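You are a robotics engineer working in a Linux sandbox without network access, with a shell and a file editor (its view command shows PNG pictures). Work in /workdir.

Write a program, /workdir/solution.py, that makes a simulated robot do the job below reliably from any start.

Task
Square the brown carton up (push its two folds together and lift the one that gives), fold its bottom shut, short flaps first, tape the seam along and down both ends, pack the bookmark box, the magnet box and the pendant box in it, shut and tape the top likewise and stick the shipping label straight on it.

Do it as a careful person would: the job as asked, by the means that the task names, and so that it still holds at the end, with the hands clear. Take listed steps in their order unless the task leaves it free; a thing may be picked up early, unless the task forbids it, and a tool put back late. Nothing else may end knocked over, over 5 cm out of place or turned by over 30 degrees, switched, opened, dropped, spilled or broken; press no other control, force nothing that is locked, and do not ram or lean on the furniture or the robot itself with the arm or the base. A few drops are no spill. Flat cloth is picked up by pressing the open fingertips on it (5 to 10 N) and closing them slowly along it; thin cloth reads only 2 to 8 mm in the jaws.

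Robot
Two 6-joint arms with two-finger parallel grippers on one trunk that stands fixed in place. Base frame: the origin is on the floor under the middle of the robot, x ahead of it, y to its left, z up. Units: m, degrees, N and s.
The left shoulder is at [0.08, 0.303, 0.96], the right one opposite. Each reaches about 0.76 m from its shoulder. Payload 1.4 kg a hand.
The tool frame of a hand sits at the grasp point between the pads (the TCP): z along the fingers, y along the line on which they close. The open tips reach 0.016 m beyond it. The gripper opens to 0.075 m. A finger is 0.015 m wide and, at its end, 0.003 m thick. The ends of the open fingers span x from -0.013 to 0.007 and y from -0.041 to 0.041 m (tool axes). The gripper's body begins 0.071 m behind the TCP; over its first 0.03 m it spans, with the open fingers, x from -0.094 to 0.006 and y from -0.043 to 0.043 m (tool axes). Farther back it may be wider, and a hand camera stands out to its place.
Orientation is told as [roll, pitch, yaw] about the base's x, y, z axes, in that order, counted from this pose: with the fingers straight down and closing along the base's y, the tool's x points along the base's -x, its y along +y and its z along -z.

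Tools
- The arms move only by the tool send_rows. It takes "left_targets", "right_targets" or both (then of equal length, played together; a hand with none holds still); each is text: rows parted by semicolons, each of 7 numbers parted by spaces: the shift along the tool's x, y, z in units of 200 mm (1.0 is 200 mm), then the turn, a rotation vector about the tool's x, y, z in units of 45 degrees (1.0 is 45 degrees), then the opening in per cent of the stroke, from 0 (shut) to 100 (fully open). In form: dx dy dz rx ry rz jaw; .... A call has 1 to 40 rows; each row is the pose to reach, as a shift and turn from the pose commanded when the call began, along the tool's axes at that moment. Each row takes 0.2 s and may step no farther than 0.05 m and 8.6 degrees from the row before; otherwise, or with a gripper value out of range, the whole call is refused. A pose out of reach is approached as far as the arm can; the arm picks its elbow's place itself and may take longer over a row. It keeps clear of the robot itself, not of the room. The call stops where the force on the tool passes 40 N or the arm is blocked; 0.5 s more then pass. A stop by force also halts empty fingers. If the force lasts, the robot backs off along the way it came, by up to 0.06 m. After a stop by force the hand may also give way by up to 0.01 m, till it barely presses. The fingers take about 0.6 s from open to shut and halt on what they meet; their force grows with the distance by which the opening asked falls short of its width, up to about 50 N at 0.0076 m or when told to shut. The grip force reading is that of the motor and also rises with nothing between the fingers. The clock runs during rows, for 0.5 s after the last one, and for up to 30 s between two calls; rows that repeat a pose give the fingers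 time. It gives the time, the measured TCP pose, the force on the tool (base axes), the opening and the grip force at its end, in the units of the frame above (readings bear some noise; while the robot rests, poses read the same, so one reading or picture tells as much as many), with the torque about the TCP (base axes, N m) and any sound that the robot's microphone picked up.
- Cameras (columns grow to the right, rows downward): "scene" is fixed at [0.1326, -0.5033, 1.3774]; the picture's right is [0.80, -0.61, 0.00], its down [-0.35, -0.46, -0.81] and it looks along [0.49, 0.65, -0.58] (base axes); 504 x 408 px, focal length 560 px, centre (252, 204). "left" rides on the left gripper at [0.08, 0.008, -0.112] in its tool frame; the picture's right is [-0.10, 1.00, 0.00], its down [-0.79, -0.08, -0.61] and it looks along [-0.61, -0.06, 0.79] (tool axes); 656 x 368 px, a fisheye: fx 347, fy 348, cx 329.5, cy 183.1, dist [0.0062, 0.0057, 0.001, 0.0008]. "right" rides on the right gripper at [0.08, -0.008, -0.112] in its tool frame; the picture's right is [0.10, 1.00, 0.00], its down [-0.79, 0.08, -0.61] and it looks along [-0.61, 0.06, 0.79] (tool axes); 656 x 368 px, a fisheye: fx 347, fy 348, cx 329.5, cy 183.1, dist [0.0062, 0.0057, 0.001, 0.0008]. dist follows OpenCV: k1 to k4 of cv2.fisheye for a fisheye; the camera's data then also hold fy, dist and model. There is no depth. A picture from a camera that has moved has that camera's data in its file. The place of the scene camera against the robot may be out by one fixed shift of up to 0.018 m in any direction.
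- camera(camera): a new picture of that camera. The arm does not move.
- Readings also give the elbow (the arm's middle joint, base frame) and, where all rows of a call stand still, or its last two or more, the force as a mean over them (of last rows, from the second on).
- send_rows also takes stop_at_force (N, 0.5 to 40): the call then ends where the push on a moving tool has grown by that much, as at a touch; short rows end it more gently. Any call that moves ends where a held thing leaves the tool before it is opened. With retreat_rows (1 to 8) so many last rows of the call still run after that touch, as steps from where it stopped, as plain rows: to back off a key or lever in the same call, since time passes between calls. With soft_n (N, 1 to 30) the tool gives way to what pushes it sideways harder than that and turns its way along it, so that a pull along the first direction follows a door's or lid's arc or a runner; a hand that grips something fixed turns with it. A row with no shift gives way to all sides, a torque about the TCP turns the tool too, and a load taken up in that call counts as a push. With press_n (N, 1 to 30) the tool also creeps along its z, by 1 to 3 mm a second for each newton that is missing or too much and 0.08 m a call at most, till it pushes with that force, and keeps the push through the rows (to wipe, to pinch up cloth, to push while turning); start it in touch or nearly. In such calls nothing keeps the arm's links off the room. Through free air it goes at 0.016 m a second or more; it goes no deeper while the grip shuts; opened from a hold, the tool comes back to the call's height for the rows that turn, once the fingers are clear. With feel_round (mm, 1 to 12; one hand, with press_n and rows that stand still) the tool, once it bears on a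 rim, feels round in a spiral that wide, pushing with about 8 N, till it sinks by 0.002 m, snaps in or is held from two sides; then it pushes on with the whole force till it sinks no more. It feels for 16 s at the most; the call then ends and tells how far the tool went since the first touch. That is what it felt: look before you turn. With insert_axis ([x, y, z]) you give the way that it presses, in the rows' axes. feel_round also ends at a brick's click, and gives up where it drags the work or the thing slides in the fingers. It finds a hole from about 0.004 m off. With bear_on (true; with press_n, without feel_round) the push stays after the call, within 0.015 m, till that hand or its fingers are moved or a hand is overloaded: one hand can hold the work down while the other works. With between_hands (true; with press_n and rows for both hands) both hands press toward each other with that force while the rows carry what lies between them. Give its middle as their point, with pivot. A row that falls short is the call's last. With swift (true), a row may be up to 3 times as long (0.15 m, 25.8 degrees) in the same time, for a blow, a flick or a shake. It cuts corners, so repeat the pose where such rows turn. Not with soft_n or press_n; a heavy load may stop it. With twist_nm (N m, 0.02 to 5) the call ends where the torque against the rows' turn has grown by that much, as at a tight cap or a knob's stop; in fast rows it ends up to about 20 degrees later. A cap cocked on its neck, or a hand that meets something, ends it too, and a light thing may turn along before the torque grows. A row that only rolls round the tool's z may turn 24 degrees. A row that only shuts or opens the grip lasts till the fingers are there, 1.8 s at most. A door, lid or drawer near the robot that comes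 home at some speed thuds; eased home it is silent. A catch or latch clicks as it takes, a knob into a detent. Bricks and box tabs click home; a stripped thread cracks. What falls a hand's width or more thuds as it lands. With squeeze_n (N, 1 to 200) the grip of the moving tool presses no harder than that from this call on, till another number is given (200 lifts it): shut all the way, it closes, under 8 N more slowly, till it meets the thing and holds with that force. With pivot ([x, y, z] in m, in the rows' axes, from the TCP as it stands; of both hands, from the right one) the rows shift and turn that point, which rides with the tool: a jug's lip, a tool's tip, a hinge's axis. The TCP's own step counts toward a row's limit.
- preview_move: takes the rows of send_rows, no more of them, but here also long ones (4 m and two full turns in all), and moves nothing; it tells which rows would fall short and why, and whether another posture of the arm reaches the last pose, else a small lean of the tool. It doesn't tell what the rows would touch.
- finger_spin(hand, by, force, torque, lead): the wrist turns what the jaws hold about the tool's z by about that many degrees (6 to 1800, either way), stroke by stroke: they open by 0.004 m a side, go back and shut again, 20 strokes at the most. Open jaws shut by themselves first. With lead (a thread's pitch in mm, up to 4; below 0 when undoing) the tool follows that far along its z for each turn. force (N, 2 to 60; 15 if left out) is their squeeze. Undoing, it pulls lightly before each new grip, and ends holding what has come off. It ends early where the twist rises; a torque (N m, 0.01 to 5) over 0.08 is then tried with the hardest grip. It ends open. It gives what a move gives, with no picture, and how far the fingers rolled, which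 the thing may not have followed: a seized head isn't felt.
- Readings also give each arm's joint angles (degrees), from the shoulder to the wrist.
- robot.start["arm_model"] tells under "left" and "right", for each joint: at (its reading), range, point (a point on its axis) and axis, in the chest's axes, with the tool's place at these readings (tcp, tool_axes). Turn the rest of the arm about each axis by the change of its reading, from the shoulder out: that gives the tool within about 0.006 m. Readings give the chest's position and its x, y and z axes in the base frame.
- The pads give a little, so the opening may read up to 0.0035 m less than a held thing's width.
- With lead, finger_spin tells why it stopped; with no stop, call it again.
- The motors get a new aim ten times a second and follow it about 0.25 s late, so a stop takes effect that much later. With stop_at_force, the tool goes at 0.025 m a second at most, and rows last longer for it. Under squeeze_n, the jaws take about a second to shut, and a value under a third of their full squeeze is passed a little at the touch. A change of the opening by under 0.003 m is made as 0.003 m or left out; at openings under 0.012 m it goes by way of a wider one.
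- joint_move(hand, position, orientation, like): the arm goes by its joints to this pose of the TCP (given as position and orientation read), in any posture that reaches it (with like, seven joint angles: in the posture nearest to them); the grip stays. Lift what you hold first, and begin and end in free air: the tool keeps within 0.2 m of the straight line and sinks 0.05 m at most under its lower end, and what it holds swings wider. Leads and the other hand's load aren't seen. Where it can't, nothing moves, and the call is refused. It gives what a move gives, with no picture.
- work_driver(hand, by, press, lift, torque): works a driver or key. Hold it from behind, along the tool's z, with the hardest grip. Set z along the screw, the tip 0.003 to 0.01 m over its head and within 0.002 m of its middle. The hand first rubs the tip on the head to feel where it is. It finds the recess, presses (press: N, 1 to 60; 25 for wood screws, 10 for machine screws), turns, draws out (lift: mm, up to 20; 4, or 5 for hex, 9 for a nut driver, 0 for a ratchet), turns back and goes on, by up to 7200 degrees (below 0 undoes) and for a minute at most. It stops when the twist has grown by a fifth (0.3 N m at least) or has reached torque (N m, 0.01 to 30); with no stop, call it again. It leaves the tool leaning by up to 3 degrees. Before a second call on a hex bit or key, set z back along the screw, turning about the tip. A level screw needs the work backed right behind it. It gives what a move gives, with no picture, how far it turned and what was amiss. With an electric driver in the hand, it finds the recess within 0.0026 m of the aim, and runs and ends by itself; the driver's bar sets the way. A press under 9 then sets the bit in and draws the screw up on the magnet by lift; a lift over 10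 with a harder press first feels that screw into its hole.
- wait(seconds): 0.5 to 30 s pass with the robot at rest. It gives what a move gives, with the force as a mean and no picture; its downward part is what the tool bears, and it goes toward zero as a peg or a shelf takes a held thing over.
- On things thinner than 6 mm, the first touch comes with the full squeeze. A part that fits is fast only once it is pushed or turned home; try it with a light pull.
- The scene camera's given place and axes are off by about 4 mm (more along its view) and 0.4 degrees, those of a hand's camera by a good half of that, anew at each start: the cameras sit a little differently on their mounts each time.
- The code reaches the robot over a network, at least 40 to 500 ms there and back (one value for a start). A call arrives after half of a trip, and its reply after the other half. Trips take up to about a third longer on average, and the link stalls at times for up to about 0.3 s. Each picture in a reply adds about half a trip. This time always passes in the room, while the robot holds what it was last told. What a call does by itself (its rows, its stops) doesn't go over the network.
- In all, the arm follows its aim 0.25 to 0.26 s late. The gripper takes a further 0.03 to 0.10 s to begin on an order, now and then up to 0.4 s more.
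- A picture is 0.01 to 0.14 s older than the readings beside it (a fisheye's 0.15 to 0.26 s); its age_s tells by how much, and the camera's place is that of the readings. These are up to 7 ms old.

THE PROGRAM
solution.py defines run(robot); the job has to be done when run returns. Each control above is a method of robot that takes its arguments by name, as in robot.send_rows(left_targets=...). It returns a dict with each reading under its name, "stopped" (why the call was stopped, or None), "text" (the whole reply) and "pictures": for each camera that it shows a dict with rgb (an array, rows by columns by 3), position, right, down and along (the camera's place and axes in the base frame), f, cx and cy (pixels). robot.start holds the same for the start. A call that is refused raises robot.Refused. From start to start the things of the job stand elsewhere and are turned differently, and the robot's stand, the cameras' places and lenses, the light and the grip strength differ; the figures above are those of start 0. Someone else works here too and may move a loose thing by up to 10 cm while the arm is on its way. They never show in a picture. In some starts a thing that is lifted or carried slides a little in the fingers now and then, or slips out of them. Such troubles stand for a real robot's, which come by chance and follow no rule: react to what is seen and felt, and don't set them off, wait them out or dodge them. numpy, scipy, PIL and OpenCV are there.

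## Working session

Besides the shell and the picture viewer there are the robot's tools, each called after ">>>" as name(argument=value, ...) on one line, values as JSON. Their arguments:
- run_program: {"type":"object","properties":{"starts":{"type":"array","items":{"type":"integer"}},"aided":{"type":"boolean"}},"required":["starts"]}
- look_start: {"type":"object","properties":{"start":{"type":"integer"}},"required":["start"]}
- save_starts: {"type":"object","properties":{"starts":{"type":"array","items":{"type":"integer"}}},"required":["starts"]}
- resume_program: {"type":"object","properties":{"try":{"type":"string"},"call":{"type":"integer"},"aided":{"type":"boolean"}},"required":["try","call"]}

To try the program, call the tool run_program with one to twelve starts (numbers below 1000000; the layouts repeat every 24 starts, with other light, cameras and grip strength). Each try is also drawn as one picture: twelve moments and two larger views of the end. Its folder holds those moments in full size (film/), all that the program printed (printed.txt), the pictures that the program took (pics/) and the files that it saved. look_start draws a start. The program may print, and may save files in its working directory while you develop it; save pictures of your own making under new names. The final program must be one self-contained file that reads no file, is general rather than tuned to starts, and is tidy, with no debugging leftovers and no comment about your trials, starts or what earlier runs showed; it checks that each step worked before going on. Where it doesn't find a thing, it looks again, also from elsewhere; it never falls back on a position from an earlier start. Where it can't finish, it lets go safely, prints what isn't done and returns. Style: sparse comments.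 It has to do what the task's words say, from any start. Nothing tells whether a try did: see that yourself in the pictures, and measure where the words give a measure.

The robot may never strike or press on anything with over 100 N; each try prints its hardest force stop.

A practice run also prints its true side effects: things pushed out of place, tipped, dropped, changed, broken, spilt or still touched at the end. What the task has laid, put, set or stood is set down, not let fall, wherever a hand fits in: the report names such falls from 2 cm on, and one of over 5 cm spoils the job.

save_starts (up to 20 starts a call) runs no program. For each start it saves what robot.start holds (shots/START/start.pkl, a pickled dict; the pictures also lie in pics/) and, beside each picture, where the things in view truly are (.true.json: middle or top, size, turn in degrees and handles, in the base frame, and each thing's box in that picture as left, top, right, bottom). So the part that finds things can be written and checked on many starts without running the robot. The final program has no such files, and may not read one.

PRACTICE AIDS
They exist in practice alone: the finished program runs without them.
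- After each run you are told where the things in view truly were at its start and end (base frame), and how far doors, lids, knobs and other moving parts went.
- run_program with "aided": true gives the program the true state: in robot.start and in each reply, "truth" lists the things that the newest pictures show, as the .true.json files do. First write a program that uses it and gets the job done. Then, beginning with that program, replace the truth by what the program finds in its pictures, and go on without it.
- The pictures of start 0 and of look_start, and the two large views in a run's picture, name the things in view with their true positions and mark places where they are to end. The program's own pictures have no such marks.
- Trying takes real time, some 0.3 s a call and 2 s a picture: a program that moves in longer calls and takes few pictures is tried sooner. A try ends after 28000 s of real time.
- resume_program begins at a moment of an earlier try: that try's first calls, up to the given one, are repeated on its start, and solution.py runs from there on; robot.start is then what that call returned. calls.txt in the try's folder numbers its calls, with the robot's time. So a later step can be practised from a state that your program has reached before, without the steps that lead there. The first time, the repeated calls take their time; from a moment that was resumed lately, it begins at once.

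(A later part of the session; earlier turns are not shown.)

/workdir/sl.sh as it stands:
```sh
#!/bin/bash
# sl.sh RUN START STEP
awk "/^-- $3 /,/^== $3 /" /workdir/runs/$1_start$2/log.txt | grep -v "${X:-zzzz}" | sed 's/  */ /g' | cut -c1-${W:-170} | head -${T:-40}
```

```bash
cd /workdir && sed -n 1,340p src/m_job.py
```

```text
# ---------------------------------------------------------------- the carton

def both(function):
    return {h: function(h) for h in HANDS}


class Job(Gun):
    def far_room(self, C, deck):
        """The room in the right arm's joints at the far flap."""
        poses = over_long_flap(C, "right", deck), on_long_flap(C, "right", deck, 0, off=0.015)
        return room("right", *[self.rig.corrected("right", T, -1) for T in poses])

    def choose_station(self):
        """The carton's place for folding, taping and packing."""
        fixed = self.blocks("carton", "gun", *BOXES)
        body = np.array([(x, y, 0.02, 0.001) for x in np.linspace(-HALF_L, HALF_L, 7) for y in np.linspace(-HALF_W, HALF_W, 5)])
        boxes = [lying(T, BOXES[name][1]) for name, T in self.boxes.items()]

        def score(C):
            deck, there = UPTURNED.height, placed(C, body)
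            rooms = [room(h, on_short_flap(C, h, deck, 160, 4), on_long_flap(C, h, deck, 0, off=0.015)) for h in HANDS]
            rooms += [room("left", astride(C, deck + 0.08)), room("right", *packing_way(C, "bookmark", -7)), self.far_room(C, deck) / 2]
            gun = placed(rolling(C, -0.145, 0.05, 86), GUN_BALLS)
            rim = self.on_table(there)
            need = min(min(rooms) * 0.002, max(rim, 0.012), beside(there, fixed) - 0.02, beside(gun, fixed), 0.02)
            return (need + 0.3 * min(beside(there, boxes) - 0.03, 0) + np.interp(rim, (-0.1, -0.025, 0.012, 0.06), (-0.1, -0.01, 0, 0.0015))
                    - 0.02 * norm(C[:2, 3] - (0.43, -0.13)))

        spots = [flat_pose(x, y, yaw) for x in np.arange(0.42, 0.5, 0.01) for y in np.arange(-0.23, -0.065, 0.01) for yaw in (-89, -85)]
        self.station, value = first_good(spots, score, 1)
        if value < -0.05:
            raise Failed("there is no place to work on the carton")

    def plan_sliding(self):
        """A pose of the flat carton in which both hands get at its folds, and their poses for sliding it there."""
        C, fixed = self.carton, self.blocks("carton", "gun", *BOXES)

        def score(F):
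            return min(self.slack(h, [before_fold(F, h, z) for z in (0.008, 0.05)], fixed) for h in HANDS)

        def press_for(hand, places):
            options = [on_flat(hand, along, across, pitch) for pitch in (8, 16, 28, 40) for across in (-0.03, -0.07) for along in places]
            return first_good(options, lambda press: self.slack(hand, [blend(C, F, s) @ press for s in (0, 0.5, 1)], fixed), 0.015)[0]

        if score(C) > 0.008:
            return C, {}
        F = first_good([blend(C, self.station @ pose((-0.03, 0.02, 0)), s) for s in (0.25, 0.4, 0.55, 0.7, 0.85, 1)], score, 0.02)[0]
        return F, {"left": press_for("left", (-0.04, 0.0)), "right": press_for("right", (0.19, 0.15))}

    def plan_squaring(self, C):
        """Choose where the raised carton is bent over; returns the room that the squaring takes."""
        fixed, ahead = self.blocks("carton", "gun", *BOXES), self.station @ pose((0, 0.036, 0))
        leaning = np.array([(x, y, z, 0.005) for x, z in ((-0.2, 0.09), (-0.11, 0.01), (0, 0.01)) for y in (-0.12, 0, 0.12)])

        def score(D):
            right = [at_fold(D, "right", *fold_at(86))] + [on_ridge(D, a, 6) for a in (88, 134)]
            return min(self.slack("right", right, fixed), self.slack("left", leaving_fold(D), fixed), beside(placed(D, leaning), fixed),
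                       *[self.slack(h, [on_end(D, h, -0.034, HALF_W, 25, off=0.025)], BODY) for h in HANDS])

        within = sorted((C @ pose((s, 0, 0)) for s in np.arange(0.05, 0.111, 0.02)), key=lambda D: gap(D, ahead)[0])
        D = self.bending = first_good([blend(D, ahead, s) for s in (0, 0.25, 0.5, 0.75, 1) for D in within], score, 0.012)[0]
        tube = D @ pose((0, -0.036, 0))
        return ([Block(blend(C, D, s), (HALF_L, FLAP_END - 0.005, 0.1)) for s in (0.5, 1)] + [Block(D, (0.13, 0.11, 0.1))]
                + [footprint(C, h, before_fold(C, h, 0.008)) for h in HANDS]
                + [Block(blend(tube, self.station, s), (HALF_L + 0.012, HALF_W + 0.015, 0.1)) for s in (0, 0.25, 0.5, 0.75)])

    def make_room(self):
        for _ in range(4):
            self.choose_station()
            C, (F, presses) = self.carton, self.plan_sliding()
            keep_out = self.plan_squaring(F) + [Block(self.station, (HALF_L + 0.02, HALF_W + 0.025, 0.1))]
            for way in [blend(C, F, s) for s in (0.5, 1) if presses]:
                keep_out += [Block(way @ pose(FLAT_BULK[0]), FLAT_BULK[1])] + [footprint(way, h, way @ presses[h]) for h in HANDS]
            self.rest("left")
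            if self.gun_home is None:
                self.locate_gun(self.gun @ TURNING)
                self.gun_home = self.gun
            self.gun_turned = self.gun_spot(keep_out)
            self.turn_gun(self.gun_turned)
            self.clear_table(keep_out + [Block(self.gun_turned @ pose(WORKING[:3, 3]), (0.08, 0.06, 0.05))])
            if self.find_flat_again() < 0.02:
                if not presses:
                    return
                self.drag(self.carton, F, presses, 6)
                self.carton = F
                self.find_flat_again()
                print("   slid", gap(C, F), gap(self.carton, F))  # DEBUG
        raise Failed("the flat carton does not come to lie within reach")

    def find_flat_again(self):
        before, found = self.carton, []
        self.bulk, self.form, self.shear = FLAT_BULK, None, 88.0
        for h in HANDS:
            if apart(self.partner(h), arm_balls(h, at_fold(before, h, 0.075, 0.2), 0)) < 0.05:
                self.rest(other(h))
            near = at_fold(self.carton, h, 0.075 + 0.15 * MIRROR[h], 0.12)
            found.append(self.seek(lambda views: find_flat(views[-1:]), "flat carton", h, apply(self.carton, FLAT_BULK[0]),
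                                   distances=(0.28, 0.36), near=near))
        self.carton = blend(*found, 0.5)
        return gap(before, self.carton)[0]

    def feel_table(self, poses):
        """How far above or below these poses each hand meets the table: as measured, and as commanded."""
        rig, found = self.rig, {}
        rig.move(speed=0.06, **{h: up(T, 0.012) for h, T in poses.items()})
        rig.move(speed=0.02, hold=1, **{h: up(T, 0.008) for h, T in poses.items()})
        first = both(lambda h: (rig.at[h][2, 3] - rig.cmd[h][2, 3], rig.force(h)[2]))
        for height in np.arange(0.007, -0.018, -0.0012):
            todo = [h for h in poses if h not in found]
            if not todo:
                return found
            rig.move(hold=1, **{h: up(poses[h], height) for h in todo})
            for h in todo:
                lag, force = np.subtract((rig.at[h][2, 3] - rig.cmd[h][2, 3], rig.force(h)[2]), first[h])
                if lag > 0.0012 and force > 2 or force > 7:
                    found[h] = (rig.at[h][2, 3] - poses[h][2, 3], height)
        raise Failed("the table is not felt")

    def reach_folds(self, angle):
        """Bring the hands over the folds, and once more if the flat carton seems to have moved meanwhile."""
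        for check in (self.form is None, False):
            for h in HANDS:
                self.travel(h, before_fold(self.carton, h, 0.05, angle), jaw=0.0)
            seen = find_flat([self.rig.look("scene")]) if check else None
            if seen is None or gap(seen, self.carton)[0] < 0.025:
                return
            print("   seems moved", gap(seen, self.carton))  # DEBUG
            if self.find_flat_again() > 0.02:
                self.make_room()

    def raise_fold(self, hardest, rise):
        """Push the folds together and lift the right one till the end walls stand; tells whether it gave."""
        flat = self.form is None
        first = 2 if flat else 90 - self.shear
        self.reach_folds(first)
        rig, C, D = self.rig, self.carton, self.bending
        felt = self.feel_table({h: before_fold(C, h, 0, first) for h in HANDS[:1 + flat]})
        print("   felt", felt)  # DEBUG
        C = C @ pose((-0.011, 0, 0))
        level = {"left": felt["left"][1] + 0.001, "right": felt["right"][0] + 0.0063 + rise if flat else 0.0}
        crease = level["right"]

        def at_folds(F, angle, lifted=0.0, slack=0.0):
            along, height = fold_at(angle)
            return {"left": at_fold(F, "left", FOLD_A, level["left"] + lifted, lifted * 400),
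                    "right": at_fold(F, "right", along + slack, level["right"] + height)}

        def clamp(*stages, speed=0.03):
            paths = both(lambda h: [])
            for angle, force, *rest in stages:
                F, lifted = rest or (C, 0)
                along, height = fold_at(angle)
                push, poses = unit(F[:3, 0] * (along + 0.11) + EZ * height) * force, at_folds(F, angle, lifted)
                for h, load in (("left", push * (1, 1, 0)), ("right", -push)):
                    paths[h].append(pushing(h, poses[h], (load, apply(poses[h], (0.007, 0, 0.016)))))
            stop = rig.move(speed=speed, hold=2, **paths)
            st(rig, str(stages[-1][:2])); rig.look("scene"); print("      ", angles())  # DEBUG
            return stop, norm(apply(rig.at["left"], TIP) - apply(rig.at["right"], TIP))

        for slack in (0.025, 0.023):
            rig.move(speed=0.03, hold=1, **at_folds(C, first, slack=slack))
            level["right"] = crease - (rig.at["right"][2, 3] - rig.cmd["right"][2, 3])
        clamp((first, 0))
        if flat:
            stop, span = clamp((2, 7))
            for force in np.linspace(8, hardest, 5):
                stop = stop or clamp((8, force))[0]
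            if not stop:
                stop, shorter = clamp((14, 17), (20, 12), (30, 9), (35, 7), speed=0.05)
            if stop or shorter > span - 0.008:
                clamp((8, 6), (2, 3), speed=0.05)
                rig.move(**both(lambda h: [before_fold(self.carton, h, z) for z in (0.01, 0.05)]))
                self.set_carton(self.carton, TUBE)
                return False
        clamp(*[stage for stage in ((40, 6), (50, 5), (60, 4), (70, 3), (80, 3), (86, 3)) if stage[0] > first], speed=0.06)
        clamp((86, 1.5, C, 0.012))
        clamp(*[(86, 2.5, blend(C, D, s), 0.012) for s in (0.25, 0.5, 0.75, 1)], speed=0.05)
        rig.move(right=[on_ridge(D, 88, 4), on_ridge(D, 97, 6)], speed=0.04, hold=2)
        rig.move(left=leaving_fold(D))
        self.set_carton(D, TUBE)
        return True

    def bend_over(self, seconds):
        """Bend the walls' creases well past square, so that they spring back to it."""
        rig, C = self.rig, self.carton
        rig.move(right=[on_ridge(C, a, 6) for a in (105, 115, 125, 134)], speed=0.05)
        rig.wait(seconds)
        rig.move(right=[on_ridge(C, a, 3) for a in (125, 115, 105)] + [on_ridge(C, 95, 0), up(on_ridge(C, 92, 0), 0.04)], speed=0.05)

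    def square(self):
        for hardest, rise in ((26, 0), (26, 0.0015), (22, -0.001), (26, 0.0025), (28, 0), (26, 0.001)):
            if self.raise_fold(hardest, rise):
                self.bend_over(20)
            if self.form is TUBE:
                self.measure("right", "left")
                if self.shear < 12:
                    return
            if self.shear > 78 and self.find_flat_again() > 0.02:
                self.make_room()
        raise Failed("the carton does not square up")

    def hinge(self, keys, force, weight):
        """Take the carton between two fingertips and lead them through keys of (frame, across, height, pitch)."""
        def eased(hand, frame, across, height, pitch):
            options = [pitch + more for more in sorted(range(-40, 33, 4), key=abs)]
            pitch, value = first_good(options, lambda p: self.slack(hand, [on_end(frame, hand, across, height, p, off=0.025)], BODY), 0.008)
            if value < 0:
                raise Failed("the carton stands out of reach")
            return frame, hand, across, height, pitch

        rig, ways = self.rig, both(lambda h: [eased(h, *key) for key in keys])
        print("   pitches", [[k[4] for k in way] for way in ways.values()])  # DEBUG
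        for h in HANDS:
            self.travel(h, on_end(*ways[h][0], off=0.025), jaw=0.0)
        rig.move(speed=0.04, hold=2, **both(lambda h: [on_end(*ways[h][0], off=0.002), on_end(*ways[h][0], force)]))
        st(rig, "squeezed")  # DEBUG
        top = min(5, len(keys) - 3)
        for part in (slice(1, top), slice(top, -1)):
            rig.move(speed=0.06, hold=2, **both(lambda h: [on_end(*key, force, 0, weight) for key in ways[h][part]]))
            if len(keys) > 6: rig.look("scene"); report(self); st(rig, "top")  # DEBUG
        rig.move(speed=0.03, hold=1, **both(lambda h: on_end(*ways[h][-1], force / 3)))
        rig.move(speed=0.05, **both(lambda h: [on_end(*ways[h][-1], off=off) for off in (0.003, 0.03)]))

    def stand_up(self):
        """Lift the tube off-centre, so that it swings bottom up, and rock it onto its top flaps."""
        keys = ((0, 0, HALF_W, 30), (0, 0, 0.125, 30), (0.15, -0.005, 0.16, 30), (0.4, -0.02, 0.178, 28), (0.9, -0.05, 0.19, 25),
                (1, -0.05, 0.177, 22), (1, -0.03, 0.171, 20), (1, -0.012, 0.165, 20), (1, 0, 0.161, 20), (1, 0, 0.153, 20))
        for force, across in ((6, -0.032), (8, -0.026), (7, -0.03), (10, -0.026), (6, -0.03)):
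            if self.form is TALL:
                return self.settle()
            # The right fingertip grips a little higher, so that the squeeze works against the creases' spring.
            start, end = self.carton @ pose((0.0014, across, 0), rot(EY, -1)), self.station @ flat_pose(0, 0, 1, 0)
            self.hinge([(blend(start, end, s), *key) for s, *key in keys], force, 1.2)
            self.recognise(TALL, TUBE)
            if self.form is TUBE:
                self.measure(*HANDS)
        raise Failed("the carton does not stand up")

    def rack(self):
        """Squeeze the standing tube back into square."""
        shear = self.shear
        E = self.carton @ flat_pose(0, 0, -shear / 2, 0)
        for h in HANDS:
            self.travel(h, racking(E, h, shear, off=0.025), jaw=0.0)
        for keys in (((shear, 0), (shear, 2), (0, 4)), ((0, 0), (0, 0, 0.03))):
            self.rig.move(speed=0.03, hold=4, **both(lambda h: [racking(E, h, *key) for key in keys]))
            st(self.rig, "racked"); self.rig.look("scene"); report(self)  # DEBUG
        self.carton = E

    def astray(self, place):
        return max(np.divide(gap(self.carton, place), (0.02, 6))) > 1 - 0.35 * stretch(place, "left")

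    def settle(self):
        """Measure the carton, and bring it back into square and to its station if need be."""
        for attempt in range(6):
            found = self.measure(*HANDS)
            if self.form is TALL and self.shear > 7 + attempt:
                self.rack()
                continue
            if not self.astray(self.station):
                return found
            height, lift = (0.085, 0.0) if self.form in (OPEN, SHUT, AJAR[SHUT], GAPING[SHUT]) else (0.16, 0.01)
            keys = ((self.carton, 0), (self.carton, lift), (self.station, lift), (self.station, 0), (self.station, 0))
            self.hinge([(C, 0, height + z, 20) for C, z in keys], 7, 1.2 if lift else 0)
            self.carton = self.station
        raise Failed("the carton does not stay in its place")

    def spread_long_flaps(self, deck, angle):
        """Bend the upright long flaps outward, out of the short ones' way."""
        C = self.carton
        ways = both(lambda h: [on_long_flap(C, h, deck, a, force, off, -1) for a, force, off in ((0, 0, 0.018), (0, 0, 0.005), (angle, 3, 0))])
        for h in ("right", "left"):
            self.travel(h, up(ways[h][0], 0.04), jaw=0.0)
        self.rig.move(speed=0.04, hold=10, options=GENTLY, **ways)
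        st(self.rig, "spread"); self.rig.look("scene"); print("      ", angles())  # DEBUG
        self.rig.move(speed=0.05, **both(lambda h: [up(ways[h][0], z) for z in (0, 0.04)]))

    def start_short_flaps(self, deck):
        """Push both short flaps in till they are about level."""
        rig = self.rig
        for spread in (10, 16, 22):
            C = self.carton
            for h in HANDS:
                self.travel(h, on_short_flap(C, h, deck, 0, off=0.025), jaw=0.0)
            rig.move(speed=0.05, **both(lambda h: on_short_flap(C, h, deck, 0, off=0.003)))
            ways = both(lambda h: [on_short_flap(C, h, deck, a, 1.5) for a in range(15, 91, 15)])
            rig.move(speed=0.04, options={"stop_at_force": 24}, **ways)
            st(rig, "level")  # DEBUG
            if max((ways[h][-1] - rig.at[h])[:3, 3] @ inward(C, h) for h in HANDS) < 0.03:
                return
            rig.move(speed=0.05, **both(lambda h: up(on_short_flap(C, h, deck, 0, off=0.015), 0.03)))
            self.measure(*HANDS)
            self.spread_long_flaps(deck, spread)
            self.settle()
            self.rig.look("scene"); report(self)  # DEBUG
        raise Failed("the short flaps do not give")

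    def fold_short_flaps(self, deck, seconds):
        """Both together, as far past level as the contents allow, so that they spring back to it."""
        self.start_short_flaps(deck)
        rig, C = self.rig, self.carton

        def reached(hand):
            return min(range(45, 161, 5), key=lambda a: norm(apply(on_short_flap(C, hand, deck, a), TIP) - apply(rig.at[hand], TIP)))

        keys = ((90, 1.5), (105, 1.5), (120, 1.5), (135, 3.5), (145, 4.5), (155, 5.5))
        stop = rig.move(speed=0.04, hold=1, options=GENTLY, **both(lambda h: [on_short_flap(C, h, deck, *key) for key in keys]))
        for h in [h for h in HANDS if stop and h not in stop]:
            rig.move(speed=0.04, hold=1, options=GENTLY, **{h: [on_short_flap(C, h, deck, *key) for key in keys if key[0] >= reached(h)]})
        rig.wait(seconds)
        st(rig, "short"); rig.look("scene"); print("      ", angles())  # DEBUG
        rig.move(speed=0.05, **both(lambda h: [on_short_flap(C, h, deck, min(a, reached(h))) for a in range(150, 40, -15)]
                                    + [up(on_short_flap(C, h, deck, 45, off=0.02), 0.04)]))

    def fold_long_flaps(self, deck, holder):
        """Both together, or one while the holder pins the carton by the other; returns the angle up to which the fingers had them."""
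        rig, C, hands = self.rig, self.carton, [h for h in HANDS if h != holder]

        def at(hand, angle, force=0.0):
            return on_long_flap(C @ pose((0, -0.003 * angle / 90, 0)), hand, deck, angle, force)

        for h in ("right", "left"):
            self.travel(h, over_long_flap(C, h, deck), jaw=0.0)
        rig.move(speed=0.05, **both(lambda h: [on_long_flap(C, h, deck, 0, off=off) for off in (0.015, 0.002)]))
        marks = np.arange(-10, 105, 1.0)
        tips = [np.array([apply(at(h, a), TIP) for a in marks]) for h in hands]
        angle, lags, forces = 20.0 if holder else 0.0, np.zeros(len(hands)), np.full(len(hands), 3.0)
        if holder:
            rig.move(speed=0.05, **both(lambda h: at(h, 25)))
            rig.move(speed=0.04, hold=2, **{holder: [at(holder, a, 2) for a in (40, 55, 70, 85)] + [at(holder, 90, 12)]})
            st(rig, "held"); rig.look("scene"); report(self)  # DEBUG
        stalls = 0
        while angle <= 84 and stalls < 12:
            goal = min(angle + (9 if 20 < angle < 50 else 12), 93)
            if rig.move(speed=0.05, hold=1, **{h: at(h, goal, force) for h, force in zip(hands, forces)}):
                break
            each = marks[[np.linalg.norm(way - apply(rig.at[h], TIP), axis=1).argmin() for h, way in zip(hands, tips)]]
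            rig.look("scene"); print(f"     goal {goal:.0f} F {forces.round(1)}", each, angles())  # DEBUG
            leapt = angle > 25 and lags.max() > -1 and each.min() > goal + 4
            lags = goal - each - 3
```

```bash
cd /workdir && sed -n 340,660p src/m_job.py
```

```text
            lags = goal - each - 3
            # Up to about 30 degrees the flaps may wedge on the short ones, and then give way at once.
            forces = np.clip(forces + 0.2 * lags + 0.12 * lags.mean(), 2, np.interp(each.mean(), (20, 29, 36, 48), (11, 7, 7, 11)))
            if not holder and (leapt or angle > 55 and forces[1] > forces[0] + 2):
                angle = min(angle, 70)
                break
            stalls += each.min() <= angle
            angle = each.min()
        if angle > 78:
            rig.wait(8)
        back = [a for a in (75, 60, 45) if a < angle or holder] + [min(angle, 35)]
        rig.move(speed=0.06, **both(lambda h: [at(h, a if h == holder else min(a, angle)) for a in back]
                                    + [up(on_long_flap(C, h, deck, back[-1], off=0.015), 0.04)]))
        return angle

    def shut(self, form):
        """Fold the flaps of one face; the short ones are passed over once the long ones stand at an angle."""
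        holder = None
        for seconds in [20] + [30] * 5:
            if self.folded < 20:
                self.fold_short_flaps(form.height, seconds)
            C, last = self.carton, self.fold_long_flaps(form.height, holder)
            self.folded = max(self.folded, last)
            self.set_carton(C, (AJAR if self.folded > 78 else GAPING)[form])
            self.measure(*HANDS)
            done = last > 78 and not self.astray(C)
            # The carton slides toward the hand whose flap gives first.
            holder = HANDS[int((inv(C) @ self.carton)[1, 3] > 0)] if self.folded > 45 else None
            if not done: print("   holder", holder, (inv(C) @ self.carton)[:2, 3])  # DEBUG
            if self.astray(self.station):
                self.settle()
            if done:
                return
        raise Failed("the flaps do not fold down")

    def tape_lies(self, found, hand, line, side, need):
        """Whether tape covers a line on the carton; looks more closely if the pictures at hand don't show it."""
        if any(tape_share(view, C, *line) > need for view, C in found):
            return True
        points, views = apply(self.carton, chain(*line[:2], 6)), []
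        for _ in range(2):
            views += self.view_from(hand, points.mean(0), (0.24, 0.32), (55, 90) if side[2] else (25, 50),
                                    avoid=views, show=points, side=side)
            if views and tape_share(views[-1], self.carton, *line) > need:
                return True
        return False

    def tails_lie(self, found):
        return all(self.tape_lies([(view, C)], view.name, tail_line(self.form, view.name), -inward(C, view.name), 0.6)
                   for view, C in found)

    def seam_lies(self, found, deck):
        return self.tape_lies(found, "right", seam_line(deck), EZ, 0.85)

    def seal(self, form):
        for attempt in range(4):
            if attempt or self.form is not form:
                self.tape(form)
            if self.form is form or self.seam_lies(self.settle(), form.height):
                self.set_carton(self.carton, form)
                found = self.settle()
                if self.seam_lies(found, form.height) and self.tails_lie(found):
                    return
            elif attempt % 2:
                self.shut(form)
        raise Failed("the tape does not stay on the seam")

    def turn_over(self):
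        """Lift the carton off-centre twice: it swings onto its far side, and from there onto its bottom."""
        S, self.folded = self.station, 0.0
        for _ in range(6):
            if self.form is OPEN and self.feels_open():
                return self.settle()
            if self.form is OPEN:
                self.recognise(UPTURNED, LYING)
                self.measure(*HANDS)
            C = self.carton
            if self.form is UPTURNED:
                self.hinge([(C, -0.052, 0.115, 25), (C, -0.047, 0.145, 25), (C, -0.037, 0.17, 25), (C, -0.027, 0.186, 25),
                            (S, 0.022, 0.186, 25), (S, 0.0255, 0.165, 25), (S, 0.0255, 0.134, 25), (S, 0.0255, 0.124, 25)], 6, 1.2)
            else:
                self.hinge([(C, 0.004, 0.076, 32), (C, 0.004, 0.1, 32), (C, 0.008, 0.115, 32), (C, 0.012, 0.132, 30),
                            (S, 0, 0.132, 18), (S, 0, 0.092, 18), (S, 0, 0.08, 18)], 6, 1.2)
            self.recognise(UPTURNED, LYING, OPEN)
            if self.form is not OPEN:
                self.measure(*HANDS)
        raise Failed("the carton does not turn over")

    def feels_open(self):
        """Whether the fingertips go in at the carton's top."""
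        above, _, inside = [up(T, 0.02) for T in packing_way(self.carton, "bookmark", -7)[:3]]
        self.rest("left")
        self.travel("right", above, jaw=0.0)
        stop = self.rig.move(right=inside, speed=0.05, options={"stop_at_force": 9})
        st(self.rig, "feel", ["right"])  # DEBUG
        went_in = not stop and self.rig.at["right"][2, 3] < inside[2, 3] + 0.015
        self.rig.move(right=above)
        return went_in

    def recognise(self, *forms):
        """Tell from its outline and its tape which way up the carton stands near its station."""
        half = np.max([form.half for form in forms], 0) + (0.012, 0.03, 0.005)

        def guess(form):
            fits = [find_carton(view, form, near) for view in views]
            # Bottom up and upright have one outline; bottom up has to show its tape.
            merit = 10 * math.log(outline_cover(views, form, near)) - 0.25 * (form is UPTURNED)
            for view, (C, _, share) in zip(views, fits):
                merit += share + (0.5 * tape_share(view, C, *tail_line(form, view.name), 1.14) if form in TAILS else 0)
            print("   merit", round(merit, 2))  # DEBUG
            return merit, blend(fits[0][0], fits[1][0], 0.5), form

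        found = self.station
        for _ in range(2):
            self.carton = near = found
            self.form, self.bulk = forms[0], ((0, 0, half[2]), half)
            views = [self.view_carton(h, lambda views: views[-1]) for h in ("right", "left")]
            _, found, form = highest(map(guess, forms))
            if gap(near, found)[0] < 0.04:
                break
        self.set_carton(found, form)
        report(self)  # DEBUG

    def label_grasp(self, label, C=None):
        """How the left hand can peel the label off, and lay it on a carton at C, and with how much room."""
        blocks = self.blocks("label", "carton") + ([] if C is None else [Block(up(C, SHUT.half[2]), SHUT.half + 0.003)])

        def score(grasp):
            return min(self.slack("left", peeling(label, *grasp), blocks, LABEL_JAW),
                       1.0 if C is None else self.slack("left", laying(C, *grasp[:2]), self.blocks("carton")))

        return first_good([(side, twist, pitch, roll) for twist in (0, -12, 12, -24, 24) for side in (-1, 1)
                           for pitch, roll in ((30, 0), (30, 8), (30, -8), (24, 0))], score, 0.01)

    def locate_label(self, hand, near):
        """Tells whether the label is where it was."""
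        old = self.label
        self.label = self.seek(lambda views: find_label(views, old[:3, 3]), "label", hand, apply(old, (0, 0, FEEDER_TOP)),
                               distances=(0.2, 0.26), near=up(near, 0.06))
        return gap(old, self.label)[0] < 0.025

    def take_label(self):
        """Peel the label off its feeder; returns the poses for laying it."""
        rig, first = self.rig, None
        for _ in range(5):
            still = self.locate_label("left", peeling(self.label, *self.label_grasp(self.label, self.carton)[0])[2])
            grasp, value = self.label_grasp(self.label, self.carton)
            if not still or value < -0.004:
                continue
            self.travel("left", peeling(self.label, *grasp)[0], jaw=LABEL_JAW)
            close = fit_label([self.snapshot("left")], self.label)
            print("   label", grasp, value, None if close is None else (inv(self.label) @ close)[:3, 3])  # DEBUG
            if close is None or gap(close, self.label)[0] > 0.02:
                continue
            # A label that is part way out droops, and is gripped deeper.
            first = close if first is None else first
            way = peeling(close @ pose(EX * np.clip((inv(close) @ first)[0, 3] / 2, 0, 0.02)), *grasp)
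            rig.move(left=way[1:3], speed=0.04, hold=2)
            rig.play({"left": [(way[2], max(0.0, LABEL_JAW - 0.004 * k)) for k in range(1, 14)]}, squeeze_n=200)
            st(rig, "shut", ["left"]); self.snapshot("left")  # DEBUG
            rig.move(left=way[3:], speed=0.04)
            if fit_label([self.snapshot("left")], close, (12, 8, 5, 3)) is None:
                return laying(self.carton, *grasp[:2])
        raise Failed("the label cannot be taken")

    def lay_label(self):
        rig, C, way = self.rig, self.carton, self.take_label()

        def ease(pitch):
            return self.slack("right", [dabbing(C, pitch, x, -0.02, z) for x, z in ((-0.04, 0.07), (0.14, 0.07), (0.042, 0))], BODY)

        def dabs(*keys):
            return [dabbing(C, pitch, *key) for key in keys]

        pitch = first_good((8, 16, 24, 0, -8, -16), ease, 0.008)[0]
        self.travel("right", dabbing(C, pitch, 0.14, 0, 0.07), jaw=0.0)
        self.load["left"] = np.array([(x, 0, z, 0.025) for x in (-0.02, 0.02) for z in (0.03, 0.07, 0.1)])
        self.travel("left", way[0])
        self.load["left"] = None
        rig.move(left=way[1:4], speed=0.03, hold=2)
        rig.move(right=dabs((0.03, 0, 0.025), (0.03, 0, 0.003), (0.03, 0, 0, 5)), speed=0.05, hold=2)
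        rig.release("left", 0.008)
        rig.move(left=way[4:], speed=0.04)
        self.rest("left")
        spots = ((0, 0), (-0.04, 0.02), (-0.04, -0.02), (0, -0.02), (0.042, -0.02), (0.042, 0.02), (0, 0.02))
        keys = [(*spot, *press) for spot in spots for press in ((0.008, 0), (0, 6), (0, 6), (0.008, 0))]
        rig.move(right=dabs((0.03, 0, 0.01), *keys, (0.08, 0, 0.06)), speed=0.05)

    def label_place(self, label):
        """Where the carton leaves the left hand room for a label at this pose."""
        blocks = self.blocks("carton")
        rim = np.array([(x, y, 0.03, 0.001) for x in np.linspace(-HALF_L, HALF_L, 9) for y in np.linspace(-HALF_W, HALF_W, 7)])

        def score(C):
            there, need = placed(C, rim), 1.0
            if C is not self.carton:
                hands = [max(self.slack(h, [on_end(C, h, 0, 0.085, pitch, off=0.03)], blocks) for pitch in (20, 4)) for h in HANDS]
                need = min(beside(there, blocks), apart(there, placed(label, FEEDER_BALLS)), self.on_table(there) + 0.025, *hands)
            return min(need, self.label_grasp(label, C)[1]) if need > 0 else -0.5

        moves = itertools.product((0, 0.03, -0.03), (0, -0.04, -0.08, -0.11, -0.14, -0.17), range(-30, 31, 10))
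        places = [shifted(self.station @ flat_pose(0, 0, turn, 0), self.edge[:3, :2] @ shift)
                  for *shift, turn in sorted(moves, key=lambda m: math.hypot(m[0], m[1], m[2] * 0.003))]
        return first_good([self.carton] + places, score, 0.012)[0]

    def reach_label(self):
        """Shift the carton, and draw the label's feeder in if it stands too far away."""
        def near_enough(label, spare=0.015):
            return self.label_grasp(label @ pose(EX * spare))[1] > 0.002

        for _ in range(4):
            old, plan = self.label, None
            if not near_enough(old, 0):
                plan = self.drag_plan(old, FEEDER_BACK, FEEDER_BALLS, self.blocks("label", "carton"), near_enough)
            place = self.label_place(plan[2] if plan else old)
            if place is not self.carton:
                self.station = place
                self.settle()
            if plan is None:
                return
            hand, press, goal = plan
            self.rest(other(hand))
            if self.locate_label(hand, old @ press):
                self.feeder_home = self.feeder_home or (self.label, {hand: press})
                self.drag(self.label, goal, {hand: press}, 11)
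                self.label = goal
                self.locate_label(hand, goal @ press)
                print("   feeder", err(old, None), err(goal, None), err(self.label, None), err(self.carton, None))  # DEBUG

    def stick_label(self):
        for _ in range(3):
            self.reach_label()
            self.rest("right")
            self.measure("left")
            self.lay_label()
            middle, views = apply(self.carton, LABEL_PLACE), []
            for _ in range(2):
                views += self.view_from("right", middle, elevations=(65, 90), avoid=views)
                if views and white_at(views[-1], middle):
                    return
        raise Failed("the label does not stay on the carton")

    def tidy_up(self):
        if self.feeder_home:
            self.drag(self.label, *self.feeder_home, 11)
            self.label, self.feeder_home = self.feeder_home[0], None
        self.rest("right", "left")

    def recover(self):
        """Find the thing that has slipped from the fingers."""
        if self.carried:
            hand, name = self.carried[:2]
            self.lost = hand, name, self.rig.at[hand][:3, 3] * (1, 1, 0) + EZ * TABLE
            self.load[hand], self.carried = None, None
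        hand, name, below = self.lost
        self.back_off()
        self.rest(other(hand))
        if name == "gun":
            self.gun = self.hunt(find_gun, "tape gun", below)
        elif not (self.form is OPEN and self.lies_inside(name)):
            self.boxes[name] = self.hunt(lambda views: find_box(views, name), name + " box", below)
        self.lost = None

    def regroup(self):
        self.let_go()
        if self.form is not None:
            self.measure(*HANDS)

    def attempt(self, step):
        """Do a step; after a slip or a failure, sort things out and take it up again."""
        remedy, slips = None, []
        while True:
            try:
                if remedy:
                    remedy()
                return step()
            except Failed as reason:
                print("  SLIPPED" if isinstance(reason, Slipped) else "  Failed", reason, self.carried and self.carried[1], self.rig.at["right"][:3, 3])  # DEBUG
                slips.append(isinstance(reason, Slipped) and self.carried is not None)
                remedy = self.recover if slips[-1] or self.lost else self.regroup
                if len(slips) > 6 or slips.count(False) > 2 or self.station is None:
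                    raise

    def let_go(self):
        self.back_off()
        if self.carried and self.carried[1] == "gun":
            self.put_gun(self.carried[2])
        elif self.carried:
            self.set_down(*self.carried)
        self.rest("right", "left")

    def steps(self):
        yield "finding the things", self.survey
        yield "making room", self.make_room
        yield "squaring the carton up", self.square
        yield "standing it bottom up", self.stand_up
        yield "shutting its bottom", lambda: self.shut(UPTURNED)
        yield "taping its bottom", lambda: self.seal(UPTURNED)
        yield "turning it over", self.turn_over
        for name in BOXES:
            yield f"packing the {name} box", lambda name=name: self.pack(name)
        yield "shutting its top", lambda: (self.settle(), self.shut(SHUT))
        yield "taping its top", lambda: self.seal(SHUT)
        yield "putting the tape gun back", lambda: self.turn_gun(self.gun_home)
        yield "sticking the label on", self.stick_label
        yield "tidying up", self.tidy_up


def run(robot):
    job = Job(robot)
    steps = list(job.steps())
    try:
        while steps:
            job.attempt(steps[0][1])
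            steps.pop(0)
    except Exception as reason:
        print(f"Stopped: {reason}. Not done: {', '.join(name for name, _ in steps)}.")
        try:
            job.let_go()
        except Exception as reason:
            print(f"The hands are not clear: {reason}.")
```

```bash
cd /workdir && W=220 T=90 ./sl.sh 115 1150 3 | head -100
```

```text
-- 3 standing it bottom up 10:23:47
 pitches [[30, 30, 30, 28, 25, 22, 20, 20, 20, 20], [30, 30, 30, 28, 25, 22, 20, 20, 20, 20]]
[#206 395s] squeezed | l p=[ 0.437 -0.198 0.836] e=[ 5. 8. -4.] F=[-0.2 4.7 0.2] o=0.0 | r p=[ 0.363 -0.426 0.835] e=[ 0. -8. -4.] F=[-0.3 -5.6 -1. ] o=0.0
 carton true-in-frame [-81. -57. 172.] yaw 20.4 z-axis [0.9 0.05 0.44] lW=80 | b -26 -8 -1.0 | m -26 -2 -2.0 | p -28 1 -1.0 | gun -24 1 -1.5
[#208 399s] top | l p=[ 0.389 -0.12 0.948] e=[ 2. 9. -10.] F=[ 1.5 1.8 -0.5] o=0.0 | r p=[ 0.385 -0.358 0.947] e=[ 3. -8. -4.] F=[-0.8 -1.6 -1. ] o=0.0
 carton true-in-frame [-105. -11. 145.] yaw 21.7 z-axis [0.94 0.07 0.33] lW=80 | b -26 -8 -1.0 | m -26 -2 -2.0 | p -28 1 -1.0 | gun -24 1 -1.5
[#210 402s] top | l p=[ 0.44 -0.11 0.921] e=[ 2. 9. -6.] F=[-4.1 5.4 -1.4] o=0.0 | r p=[ 0.441 -0.349 0.918] e=[ 1. -8. -3.] F=[-1.7 -2.3 -0.4] o=0.0
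 fit right [-5.4 21.8 5.2 10. -0.6] 0.90
 fit left [-5.1 19.9 7.1 12.8 -4.1] 1.00
 merit 83.2
 fit right [-17.6 69.6 5.6 -2.3 -0.5] 0.51
 fit left [37. 68.6 18.9 19.2 -0.1] 0.32
 merit 79.7
 carton true-in-frame [ -4. 13. 126.] yaw 6.5 z-axis [0.99 0.14 0. ] lW=79 | b -26 -8 -1.0 | m -26 -2 -2.0 | p -28 1 -1.0 | gun -24 1 -1.5
 fit left [ 0.3 -3.3 5.9 12.8 -1.3] 0.79
 fit right [-1.9 4.2 5.5 10. -1.1] 0.88
[#227 429s] racked | l p=[ 0.439 -0.102 0.874] e=[ 2. 3. -2.] F=[-1.9 2.8 -0.6] o=0.0 | r p=[ 0.479 -0.344 0.868] e=[ 0. -2. -2.] F=[ 1.7 -0.8 -0.7] o=0.0
 carton true-in-frame [-10. 13. 126.] yaw 4.4 z-axis [1. 0.1 0. ] lW=84 | b -26 -8 -1.0 | m -26 -2 -2.0 | p -28 1 -1.0 | gun -24 1 -1.5
[#229 433s] racked | l p=[ 0.439 -0.066 0.864] e=[ 2. -0. -3.] F=[ 0.1 -0.6 -0.1] o=0.0 | r p=[ 0.484 -0.383 0.868] e=[ 0. -1. 1.] F=[-2.7 1.6 -0.1] o=0.0
 carton true-in-frame [-10. 13. 126.] yaw 4.4 z-axis [1. 0.1 0. ] lW=84 | b -26 -8 -1.0 | m -26 -2 -2.0 | p -28 1 -1.0 | gun -24 1 -1.5
 fit left [-6.5 -1.1 9.4 8. -0.6] 0.89
 fit right [ 1.4 1.7 2.9 4.8 -0.8] 0.87
 pitches [[20, 20, 20, 20, 20], [20, 20, 20, 20, 20]]
[#239 449s] squeezed | l p=[ 0.459 -0.099 0.919] e=[ 1. 9. -7.] F=[-2.4 5.1 -0.5] o=0.0 | r p=[ 0.459 -0.336 0.915] e=[ 2. -8. -5.] F=[ 1.2 -3.8 -0.3] o=0.0
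 fit left [-8.2 13.5 11.9 14.2 -3.9] 0.95
 fit right [-0.5 -2.4 6. 10.1 0.5] 0.91
[#252 474s] racked | l p=[ 0.421 -0.102 0.875] e=[ 1. 3. -2.] F=[-2.7 1.6 -0.1] o=0.0 | r p=[ 0.481 -0.34 0.868] e=[ 0. -3. -2.] F=[ 3.7 -1.3 -0.7] o=0.0
 carton true-in-frame [ -9. 13. 126.] yaw 5.1 z-axis [0.98 0.2 0. ] lW=83 | b -26 -8 -1.0 | m -26 -2 -2.0 | p -28 1 -1.0 | gun -24 1 -1.5
[#254 478s] racked | l p=[ 0.42 -0.064 0.864] e=[ 2. 1. -3.] F=[ 2. -1.8 -0.3] o=0.0 | r p=[ 0.487 -0.378 0.868] e=[-1. -0. 1.] F=[-2.5 2.4 0.3] o=0.0
 carton true-in-frame [ -9. 13. 126.] yaw 5.1 z-axis [0.98 0.2 0. ] lW=83 | b -26 -8 -1.0 | m -26 -2 -2.0 | p -28 1 -1.0 | gun -24 1 -1.5
 fit left [-3.8 -4.8 11.3 8.6 -3.4] 1.01
 fit right [-3.3 0.6 2.6 5.7 0.8] 0.91
 pitches [[20, 20, 20, 20, 20], [20, 20, 20, 20, 20]]
[#264 496s] squeezed | l p=[ 0.435 -0.098 0.922] e=[-0. 9. -6.] F=[-2.3 5.7 0.3] o=0.0 | r p=[ 0.459 -0.335 0.916] e=[ 3. -10. -5.] F=[ 0.1 -2.4 -0.5] o=0.0
 fit left [-7.8 13.1 12.6 12.5 -4.4] 1.00
 fit right [-3.5 -1.3 5.3 9.2 0.2] 0.93
 pitches [[20, 20, 20, 20, 20], [20, 20, 20, 20, 20]]
[#277 520s] squeezed | l p=[ 0.439 -0.104 0.92 ] e=[-0. 9. -8.] F=[-2.7 5. -0.5] o=0.0 | r p=[ 0.466 -0.337 0.917] e=[ 3. -8. -4.] F=[-0.5 -1.9 -1. ] o=0.0
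 fit left [-8.5 10. 13.1 16.9 -3.8] 1.00
 fit right [-1.8 -1.8 7.3 13.1 0.7] 0.92
[#290 546s] racked | l p=[ 0.422 -0.099 0.875] e=[ 1. 3. -1.] F=[-1.1 1.6 -0.1] o=0.0 | r p=[ 0.473 -0.339 0.868] e=[-1. -2. -2.] F=[ 1.9 -1.9 0.3] o=0.0
 carton true-in-frame [ -9. 13. 126.] yaw 5.1 z-axis [0.98 0.19 0. ] lW=82 | b -26 -8 -1.0 | m -26 -2 -2.0 | p -28 1 -1.0 | gun -24 1 -1.5
[#292 550s] racked | l p=[ 0.42 -0.062 0.864] e=[ 1. 2. -3.] F=[ 1.5 -1.5 0.2] o=0.0 | r p=[ 0.48 -0.377 0.869] e=[-0. 0. 2.] F=[-2.9 1.7 0.2] o=0.0
 carton true-in-frame [ -9. 13. 126.] yaw 5.1 z-axis [0.98 0.19 0. ] lW=82 | b -26 -8 -1.0 | m -26 -2 -2.0 | p -28 1 -1.0 | gun -24 1 -1.5
 Failed the carton does not stay in its place None [ 0.48 -0.377 0.869]
 travel off left None [0.006 0.405] [ 0.001 -0.005 0.003]
 fit left [-5.9 -1.5 12.5 10.6 -2.4] 0.77
 fit right [-2.5 0.7 3.9 6.6 -1.3] 1.02
 travel off left None [0.005 0.548] [ 0.002 0.001 -0.004]
 fit left [-0.1 1.8 4.4 12.8 -2.1] 0.67
 fit right [ 1.9 -0.2 5.2 7.2 -0.7] 0.90
[#311 583s] racked | l p=[ 0.42 -0.093 0.876] e=[ 1. 4. -0.] F=[-2.5 1.4 0.4] o=0.0 | r p=[ 0.479 -0.333 0.869] e=[ 2. -2. -2.] F=[ 1.8 -0.9 -0.3] o=0.0
 carton true-in-frame [-10. 9. 126.] yaw 4.2 z-axis [0.99 0.16 0. ] lW=86 | b -26 -8 -1.0 | m -26 -2 -2.0 | p -28 1 -1.0 | gun -24 1 -1.5
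[#313 586s] racked | l p=[ 0.417 -0.055 0.864] e=[ 1. 2. -3.] F=[ 1.8 -1.4 -1.6] o=0.0 | r p=[ 0.485 -0.37 0.868] e=[0. 0. 1.] F=[-1.3 1.1 -0.2] o=0.0
 carton true-in-frame [-10. 9. 126.] yaw 4.2 z-axis [0.99 0.16 0. ] lW=86 | b -26 -8 -1.0 | m -26 -2 -2.0 | p -28 1 -1.0 | gun -24 1 -1.5
 fit left [-4.8 -7.3 8.6 6.2 -1.7] 1.00
 fit right [-3. 2.4 1.9 2.9 -0.5] 1.02
 pitches [[20, 20, 20, 20, 20], [20, 20, 20, 20, 20]]
[#323 604s] squeezed | l p=[ 0.436 -0.089 0.921] e=[ 1. 10. -7.] F=[-2.7 6.4 -0.2] o=0.0 | r p=[ 0.452 -0.326 0.916] e=[ 3. -9. -5.] F=[ 2.4 -6.6 -0.2] o=0.0
 fit left [-3.9 13.2 11.3 20.1 -4.2] 1.02
 fit right [-1.2 2.6 8.8 17.3 -0.8] 0.95
[#336 627s] racked | l p=[ 0.439 -0.103 0.876] e=[2. 2. 0.] F=[-2.4 1.6 0.5] o=0.0 | r p=[ 0.469 -0.346 0.869] e=[ 1. -2. -2.] F=[ 2. -0.4 -1.3] o=0.0
 carton true-in-frame [-10. 12. 126.] yaw 6.1 z-axis [0.99 0.15 0. ] lW=79 | b -26 -8 -1.0 | m -26 -2 -2.0 | p -28 1 -1.0 | gun -24 1 -1.5
[#338 630s] racked | l p=[ 0.441 -0.063 0.865] e=[ 2. 3. -2.] F=[ 2. -1.5 0.2] o=0.0 | r p=[ 0.471 -0.385 0.868] e=[-0. -1. 1.] F=[-1.2 0.8 0.7] o=0.0
 carton true-in-frame [-10. 12. 126.] yaw 6.1 z-axis [0.99 0.15 0. ] lW=79 | b -26 -8 -1.0 | m -26 -2 -2.0 | p -28 1 -1.0 | gun -24 1 -1.5
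 fit left [-6.6 -4.3 15.4 12.9 -2.7] 1.00
 fit right [ 0.4 2.5 4.7 10.4 -0.5] 0.91
[#348 649s] racked | l p=[ 0.43 -0.096 0.875] e=[ 1. 4. -1.] F=[-2.7 1.8 0.3] o=0.0 | r p=[ 0.473 -0.338 0.867] e=[ 1. -2. -3.] F=[ 2.3 -1.3 -0.4] o=0.0
 carton true-in-frame [-11. 13. 126.] yaw 5.0 z-axis [0.99 0.12 0. ] lW=83 | b -26 -8 -1.0 | m -26 -2 -2.0 | p -28 1 -1.0 | gun -24 1 -1.5
[#350 652s] racked | l p=[ 0.43 -0.058 0.863] e=[ 1. 2. -4.] F=[ 1.6 -1. -0.6] o=0.0 | r p=[ 0.476 -0.376 0.867] e=[-0. 0. -0.] F=[1. 0. 0.8] o=0.0
 carton true-in-frame [-10. 13. 126.] yaw 4.9 z-axis [0.99 0.12 0. ] lW=83 | b -26 -8 -1.0 | m -26 -2 -2.0 | p -28 1 -1.0 | gun -24 1 -1.5
 fit left [-7.6 -2. 10.1 9.7 -0.7] 0.87
 fit right [ 1.8 1.7 3.6 6. -0.5] 0.88
 pitches [[20, 20, 20, 20, 20], [20, 20, 20, 20, 20]]
[#360 668s] squeezed | l p=[ 0.451 -0.093 0.919] e=[ 1. 9. -7.] F=[-2.8 4.8 -0.1] o=0.0 | r p=[ 0.452 -0.331 0.915] e=[ 2. -9. -5.] F=[ 0.3 -3.7 -1.2] o=0.0
 fit left [-4.2 12.2 12. 19.9 -3.9] 1.00
 fit right [-0.5 1.6 8.4 17. -0.6] 0.90
[#373 690s] racked | l p=[ 0.436 -0.103 0.874] e=[ 1. 2. -1.] F=[-2. 1.7 0.3] o=0.0 | r p=[ 0.469 -0.346 0.868] e=[ 1. -2. -2.] F=[ 1.9 -0.6 -0.6] o=0.0
 carton true-in-frame [-10. 9. 126.] yaw 5.0 z-axis [0.99 0.14 0. ] lW=81 | b -26 -8 -1.0 | m -26 -2 -2.0 | p -28 1 -1.0 | gun -24 1 -1.5
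[#375 694s] racked | l p=[ 0.437 -0.065 0.864] e=[ 1. 1. -3.] F=[ 1.7 -2.1 -0.4] o=0.0 | r p=[ 0.471 -0.386 0.866] e=[-1. -1. -1.] F=[-1.7 2.3 -0.1] o=0.0
 carton true-in-frame [-10. 9. 126.] yaw 5.0 z-axis [0.99 0.14 0. ] lW=81 | b -26 -8 -1.0 | m -26 -2 -2.0 | p -28 1 -1.0 | gun -24 1 -1.5
 Failed the carton does not stay in its place None [ 0.471 -0.386 0.866]
 travel off left None [0.006 0.273] [ 0.004 0.004 -0.001]
 fit left [-5.1 -7.8 13.9 11. -1.2] 0.81
 fit right [-0.8 3.9 4. 7.9 -0.6] 0.90
 travel off left None [0.006 0.486] [ 0.004 0.003 -0.003]
 fit left [ 0.5 -0.2 5.6 10.6 -0.9] 0.76
 fit right [-1.2 2.5 3.8 7.9 -0.2] 0.89
[#394 722s] racked | l p=[ 0.423 -0.098 0.873] e=[ 1. 3. -3.] F=[-2. 2. 0.2] o=0.0 | r p=[ 0.472 -0.339 0.87 ] e=[ 0. -3. -1.] F=[-2. 1.4 -0.2] o=0.0
 carton true-in-frame [ -9. 12. 126.] yaw 5.1 z-axis [0.99 0.13 0. ] lW=85 | b -26 -8 -1.0 | m -26 -2 -2.0 | p -28 1 -1.0 | gun -24 1 -1.5
```

```bash
cd /workdir && grep -n "def racking" -A 16 src/i_poses.py; grep -n "def on_end" -A 16 src/i_poses.py; grep -n "def stretch" -A 8 src/*.py; grep -n "def measure" -A 32 src/j_place.py; grep -n "def pushing" -A 18 src/*.py
```

```text
69:def racking(E, hand, shear, force=0.0, off=0.0):
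70-    """A fingertip beside the middle of an end wall of the standing tube, whose long walls run askew by this angle."""
71-    s = MIRROR[hand]
72-    T = on_end(E @ pose(s * 0.11 * vec(cos(shear) - 1, sin(shear), 0)), hand, s * 0.035, 0.115, 22, off=off)
73-    point = apply(T, TIP)
74-    return pushing(hand, T, (unit((E[:3, 3] - point) * (1, 1, 0)) * force, point))
75-
76-
77-FINGER_RIDGES = np.vstack([chain((x, s * 0.003, 0.016), (back, s * 0.0143, -0.025), 21) - TIP
78-                           for x, back in ((0.006, 0.008), (-0.012, -0.05)) for s in (-1, 1)])
79-
80-
81-def on_flap(hand, hinge, inside, angle, radius, R, force=0.0, off=0.0):
82-    """The fingers against the outside of a flap that has turned inward by this angle."""
83-    outside, outward = EZ * sin(angle) - inside * cos(angle), inside * sin(angle) + EZ * cos(angle)
84-    ridges = FINGER_RIDGES @ R.T
85-    deepest = (ridges[ridges @ outward < 0.075 - radius] @ outside).min()
61:def on_end(C, hand, across, height, pitch, force=0.0, off=0.0, weight=0.0):
62-    """A corner of the fingertips on an end wall; two of them make a hinge. The flaps are too slippery for that."""
63-    R, n = end_axes(C, hand, 40, pitch, 8), inward(C, hand)
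64-    point = apply(C, (0, across, height)) - n * (HALF_L + off)
65-    T = tip_at(point, R, (0.007, 0.003 * np.sign(R[:, 1] @ n), 0.016))
66-    return pushing(hand, T, (n * force + EZ * weight / 2, point))
67-
68-
69-def racking(E, hand, shear, force=0.0, off=0.0):
70-    """A fingertip beside the middle of an end wall of the standing tube, whose long walls run askew by this angle."""
71-    s = MIRROR[hand]
72-    T = on_end(E @ pose(s * 0.11 * vec(cos(shear) - 1, sin(shear), 0)), hand, s * 0.035, 0.115, 22, off=off)
73-    point = apply(T, TIP)
74-    return pushing(hand, T, (unit((E[:3, 3] - point) * (1, 1, 0)) * force, point))
75-
76-
77-FINGER_RIDGES = np.vstack([chain((x, s * 0.003, 0.016), (back, s * 0.0143, -0.025), 21) - TIP
src/i_poses.py:90:def stretch(C, hand):
src/i_poses.py-91-    """From 0 to 1: how much a hand has to lean in order to reach the carton."""
src/i_poses.py-92-    return np.clip((norm(C[:2, 3] - (0.06, -0.3 * MIRROR[hand])) - 0.6) / 0.05, 0, 1)
src/i_poses.py-93-
src/i_poses.py-94-
src/i_poses.py-95-def on_short_flap(C, hand, deck, angle, force=0.0, off=0.0):
src/i_poses.py-96-    """Past level the fingers move toward the crease, so that the camera stays above the long flaps."""
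src/i_poses.py-97-    n, radius, far = inward(C, hand), np.interp(angle, (105, 135, 160), (0.057, 0.044, 0.036)), stretch(C, hand)
src/i_poses.py-98-    R = end_axes(C, hand, np.interp(angle, (0, 60, 110, 140), (30, 25, 14, 3)) + 9 * far, 20 + 10 * far)
207:    def measure(self, *hands):
208-        """Find the opened carton anew with each of these hands; returns each picture with its own finding."""
209-        def finder(views):
210-            T, shear, share = find_carton(views[-1], self.form, self.carton)
211-            if share < 0.6 or gap(T, self.carton)[0] > 0.04:
212-                T, shear, share = find_carton(views[-1], self.form, self.carton, (0, -25, 25, -50, 50))
213-            T = T @ flat_pose(0, 0, 180 * (T[1, 0] > 0), 0)
214-            if share > 0.4:
215-                self.carton = T
216-            return (views[-1], T, shear) if share > 0.6 and views[-1].name in HANDS else None
217-
218-        for _ in range(2):
219-            before, found = self.carton, []
220-            for h in hands:
221-                found.append(self.view_carton(h, finder))
222-            self.carton, self.shear = blend(found[0][1], found[-1][1], 0.5), (found[0][2] + found[-1][2]) / 2
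223-            if gap(before, self.carton)[0] < 0.04:
224-                break
225-        return [f[:2] for f in found]
226-
227-    def outlooks(self, hand, flat, blocks):
228-        """Varied poses from which a hand sees the flat carton; low and distant ones only if need be."""
229-        poses, partner = [], self.partner(hand)
230-        for where in (((0.29, 0.38), (50, 90), 2500), ((0.31, 0.41), (44, 75), 5000), ((0.33, 0.45), (37, 60), 25000)):
231-            if len(poses) < 25:
232-                poses += [T for T in viewpoints(hand, apply(flat, FLAT_BULK[0]), *where)
233-                          if abs(T[:3, 1] @ flat[:3, 0]) > 0.45 and self.slack(hand, [T], blocks, partner=partner) > 0.022]
234-        return varied(hand, poses, 9, self.rig.cmd[hand]) if poses else []
235-
236-    def survey(self):
237-        rig = self.rig
238-        views = [rig.look(c, data) for c, data in rig.robot.start["pictures"].items()]
239-        clutter = [Block(pose((0.8, 0, TABLE)), (0.6, 1.0, FEEDER_TOP))]
src/b_arm.py:81:def pushing(hand, T, *loads):
src/b_arm.py-82-    """The pose to ask for so that the soft arm stays at T while it exerts each (force, point)."""
src/b_arm.py-83-    wrench = np.zeros(6)
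src/b_arm.py-84-    for load in loads:
src/b_arm.py-85-        force, point = load if isinstance(load, tuple) else (load, T[:3, 3])
src/b_arm.py-86-        wrench += np.r_[force, np.cross(point - T[:3, 3], force)]
src/b_arm.py-87-    q = solve_arm(hand, T)[0]
src/b_arm.py-88-    give = np.degrees(jacobian(hand, q).T @ wrench / STIFFNESS)
src/b_arm.py-89-    return arm_frames(hand, q + give)[-1] @ inv(arm_frames(hand, q)[-1]) @ T
```

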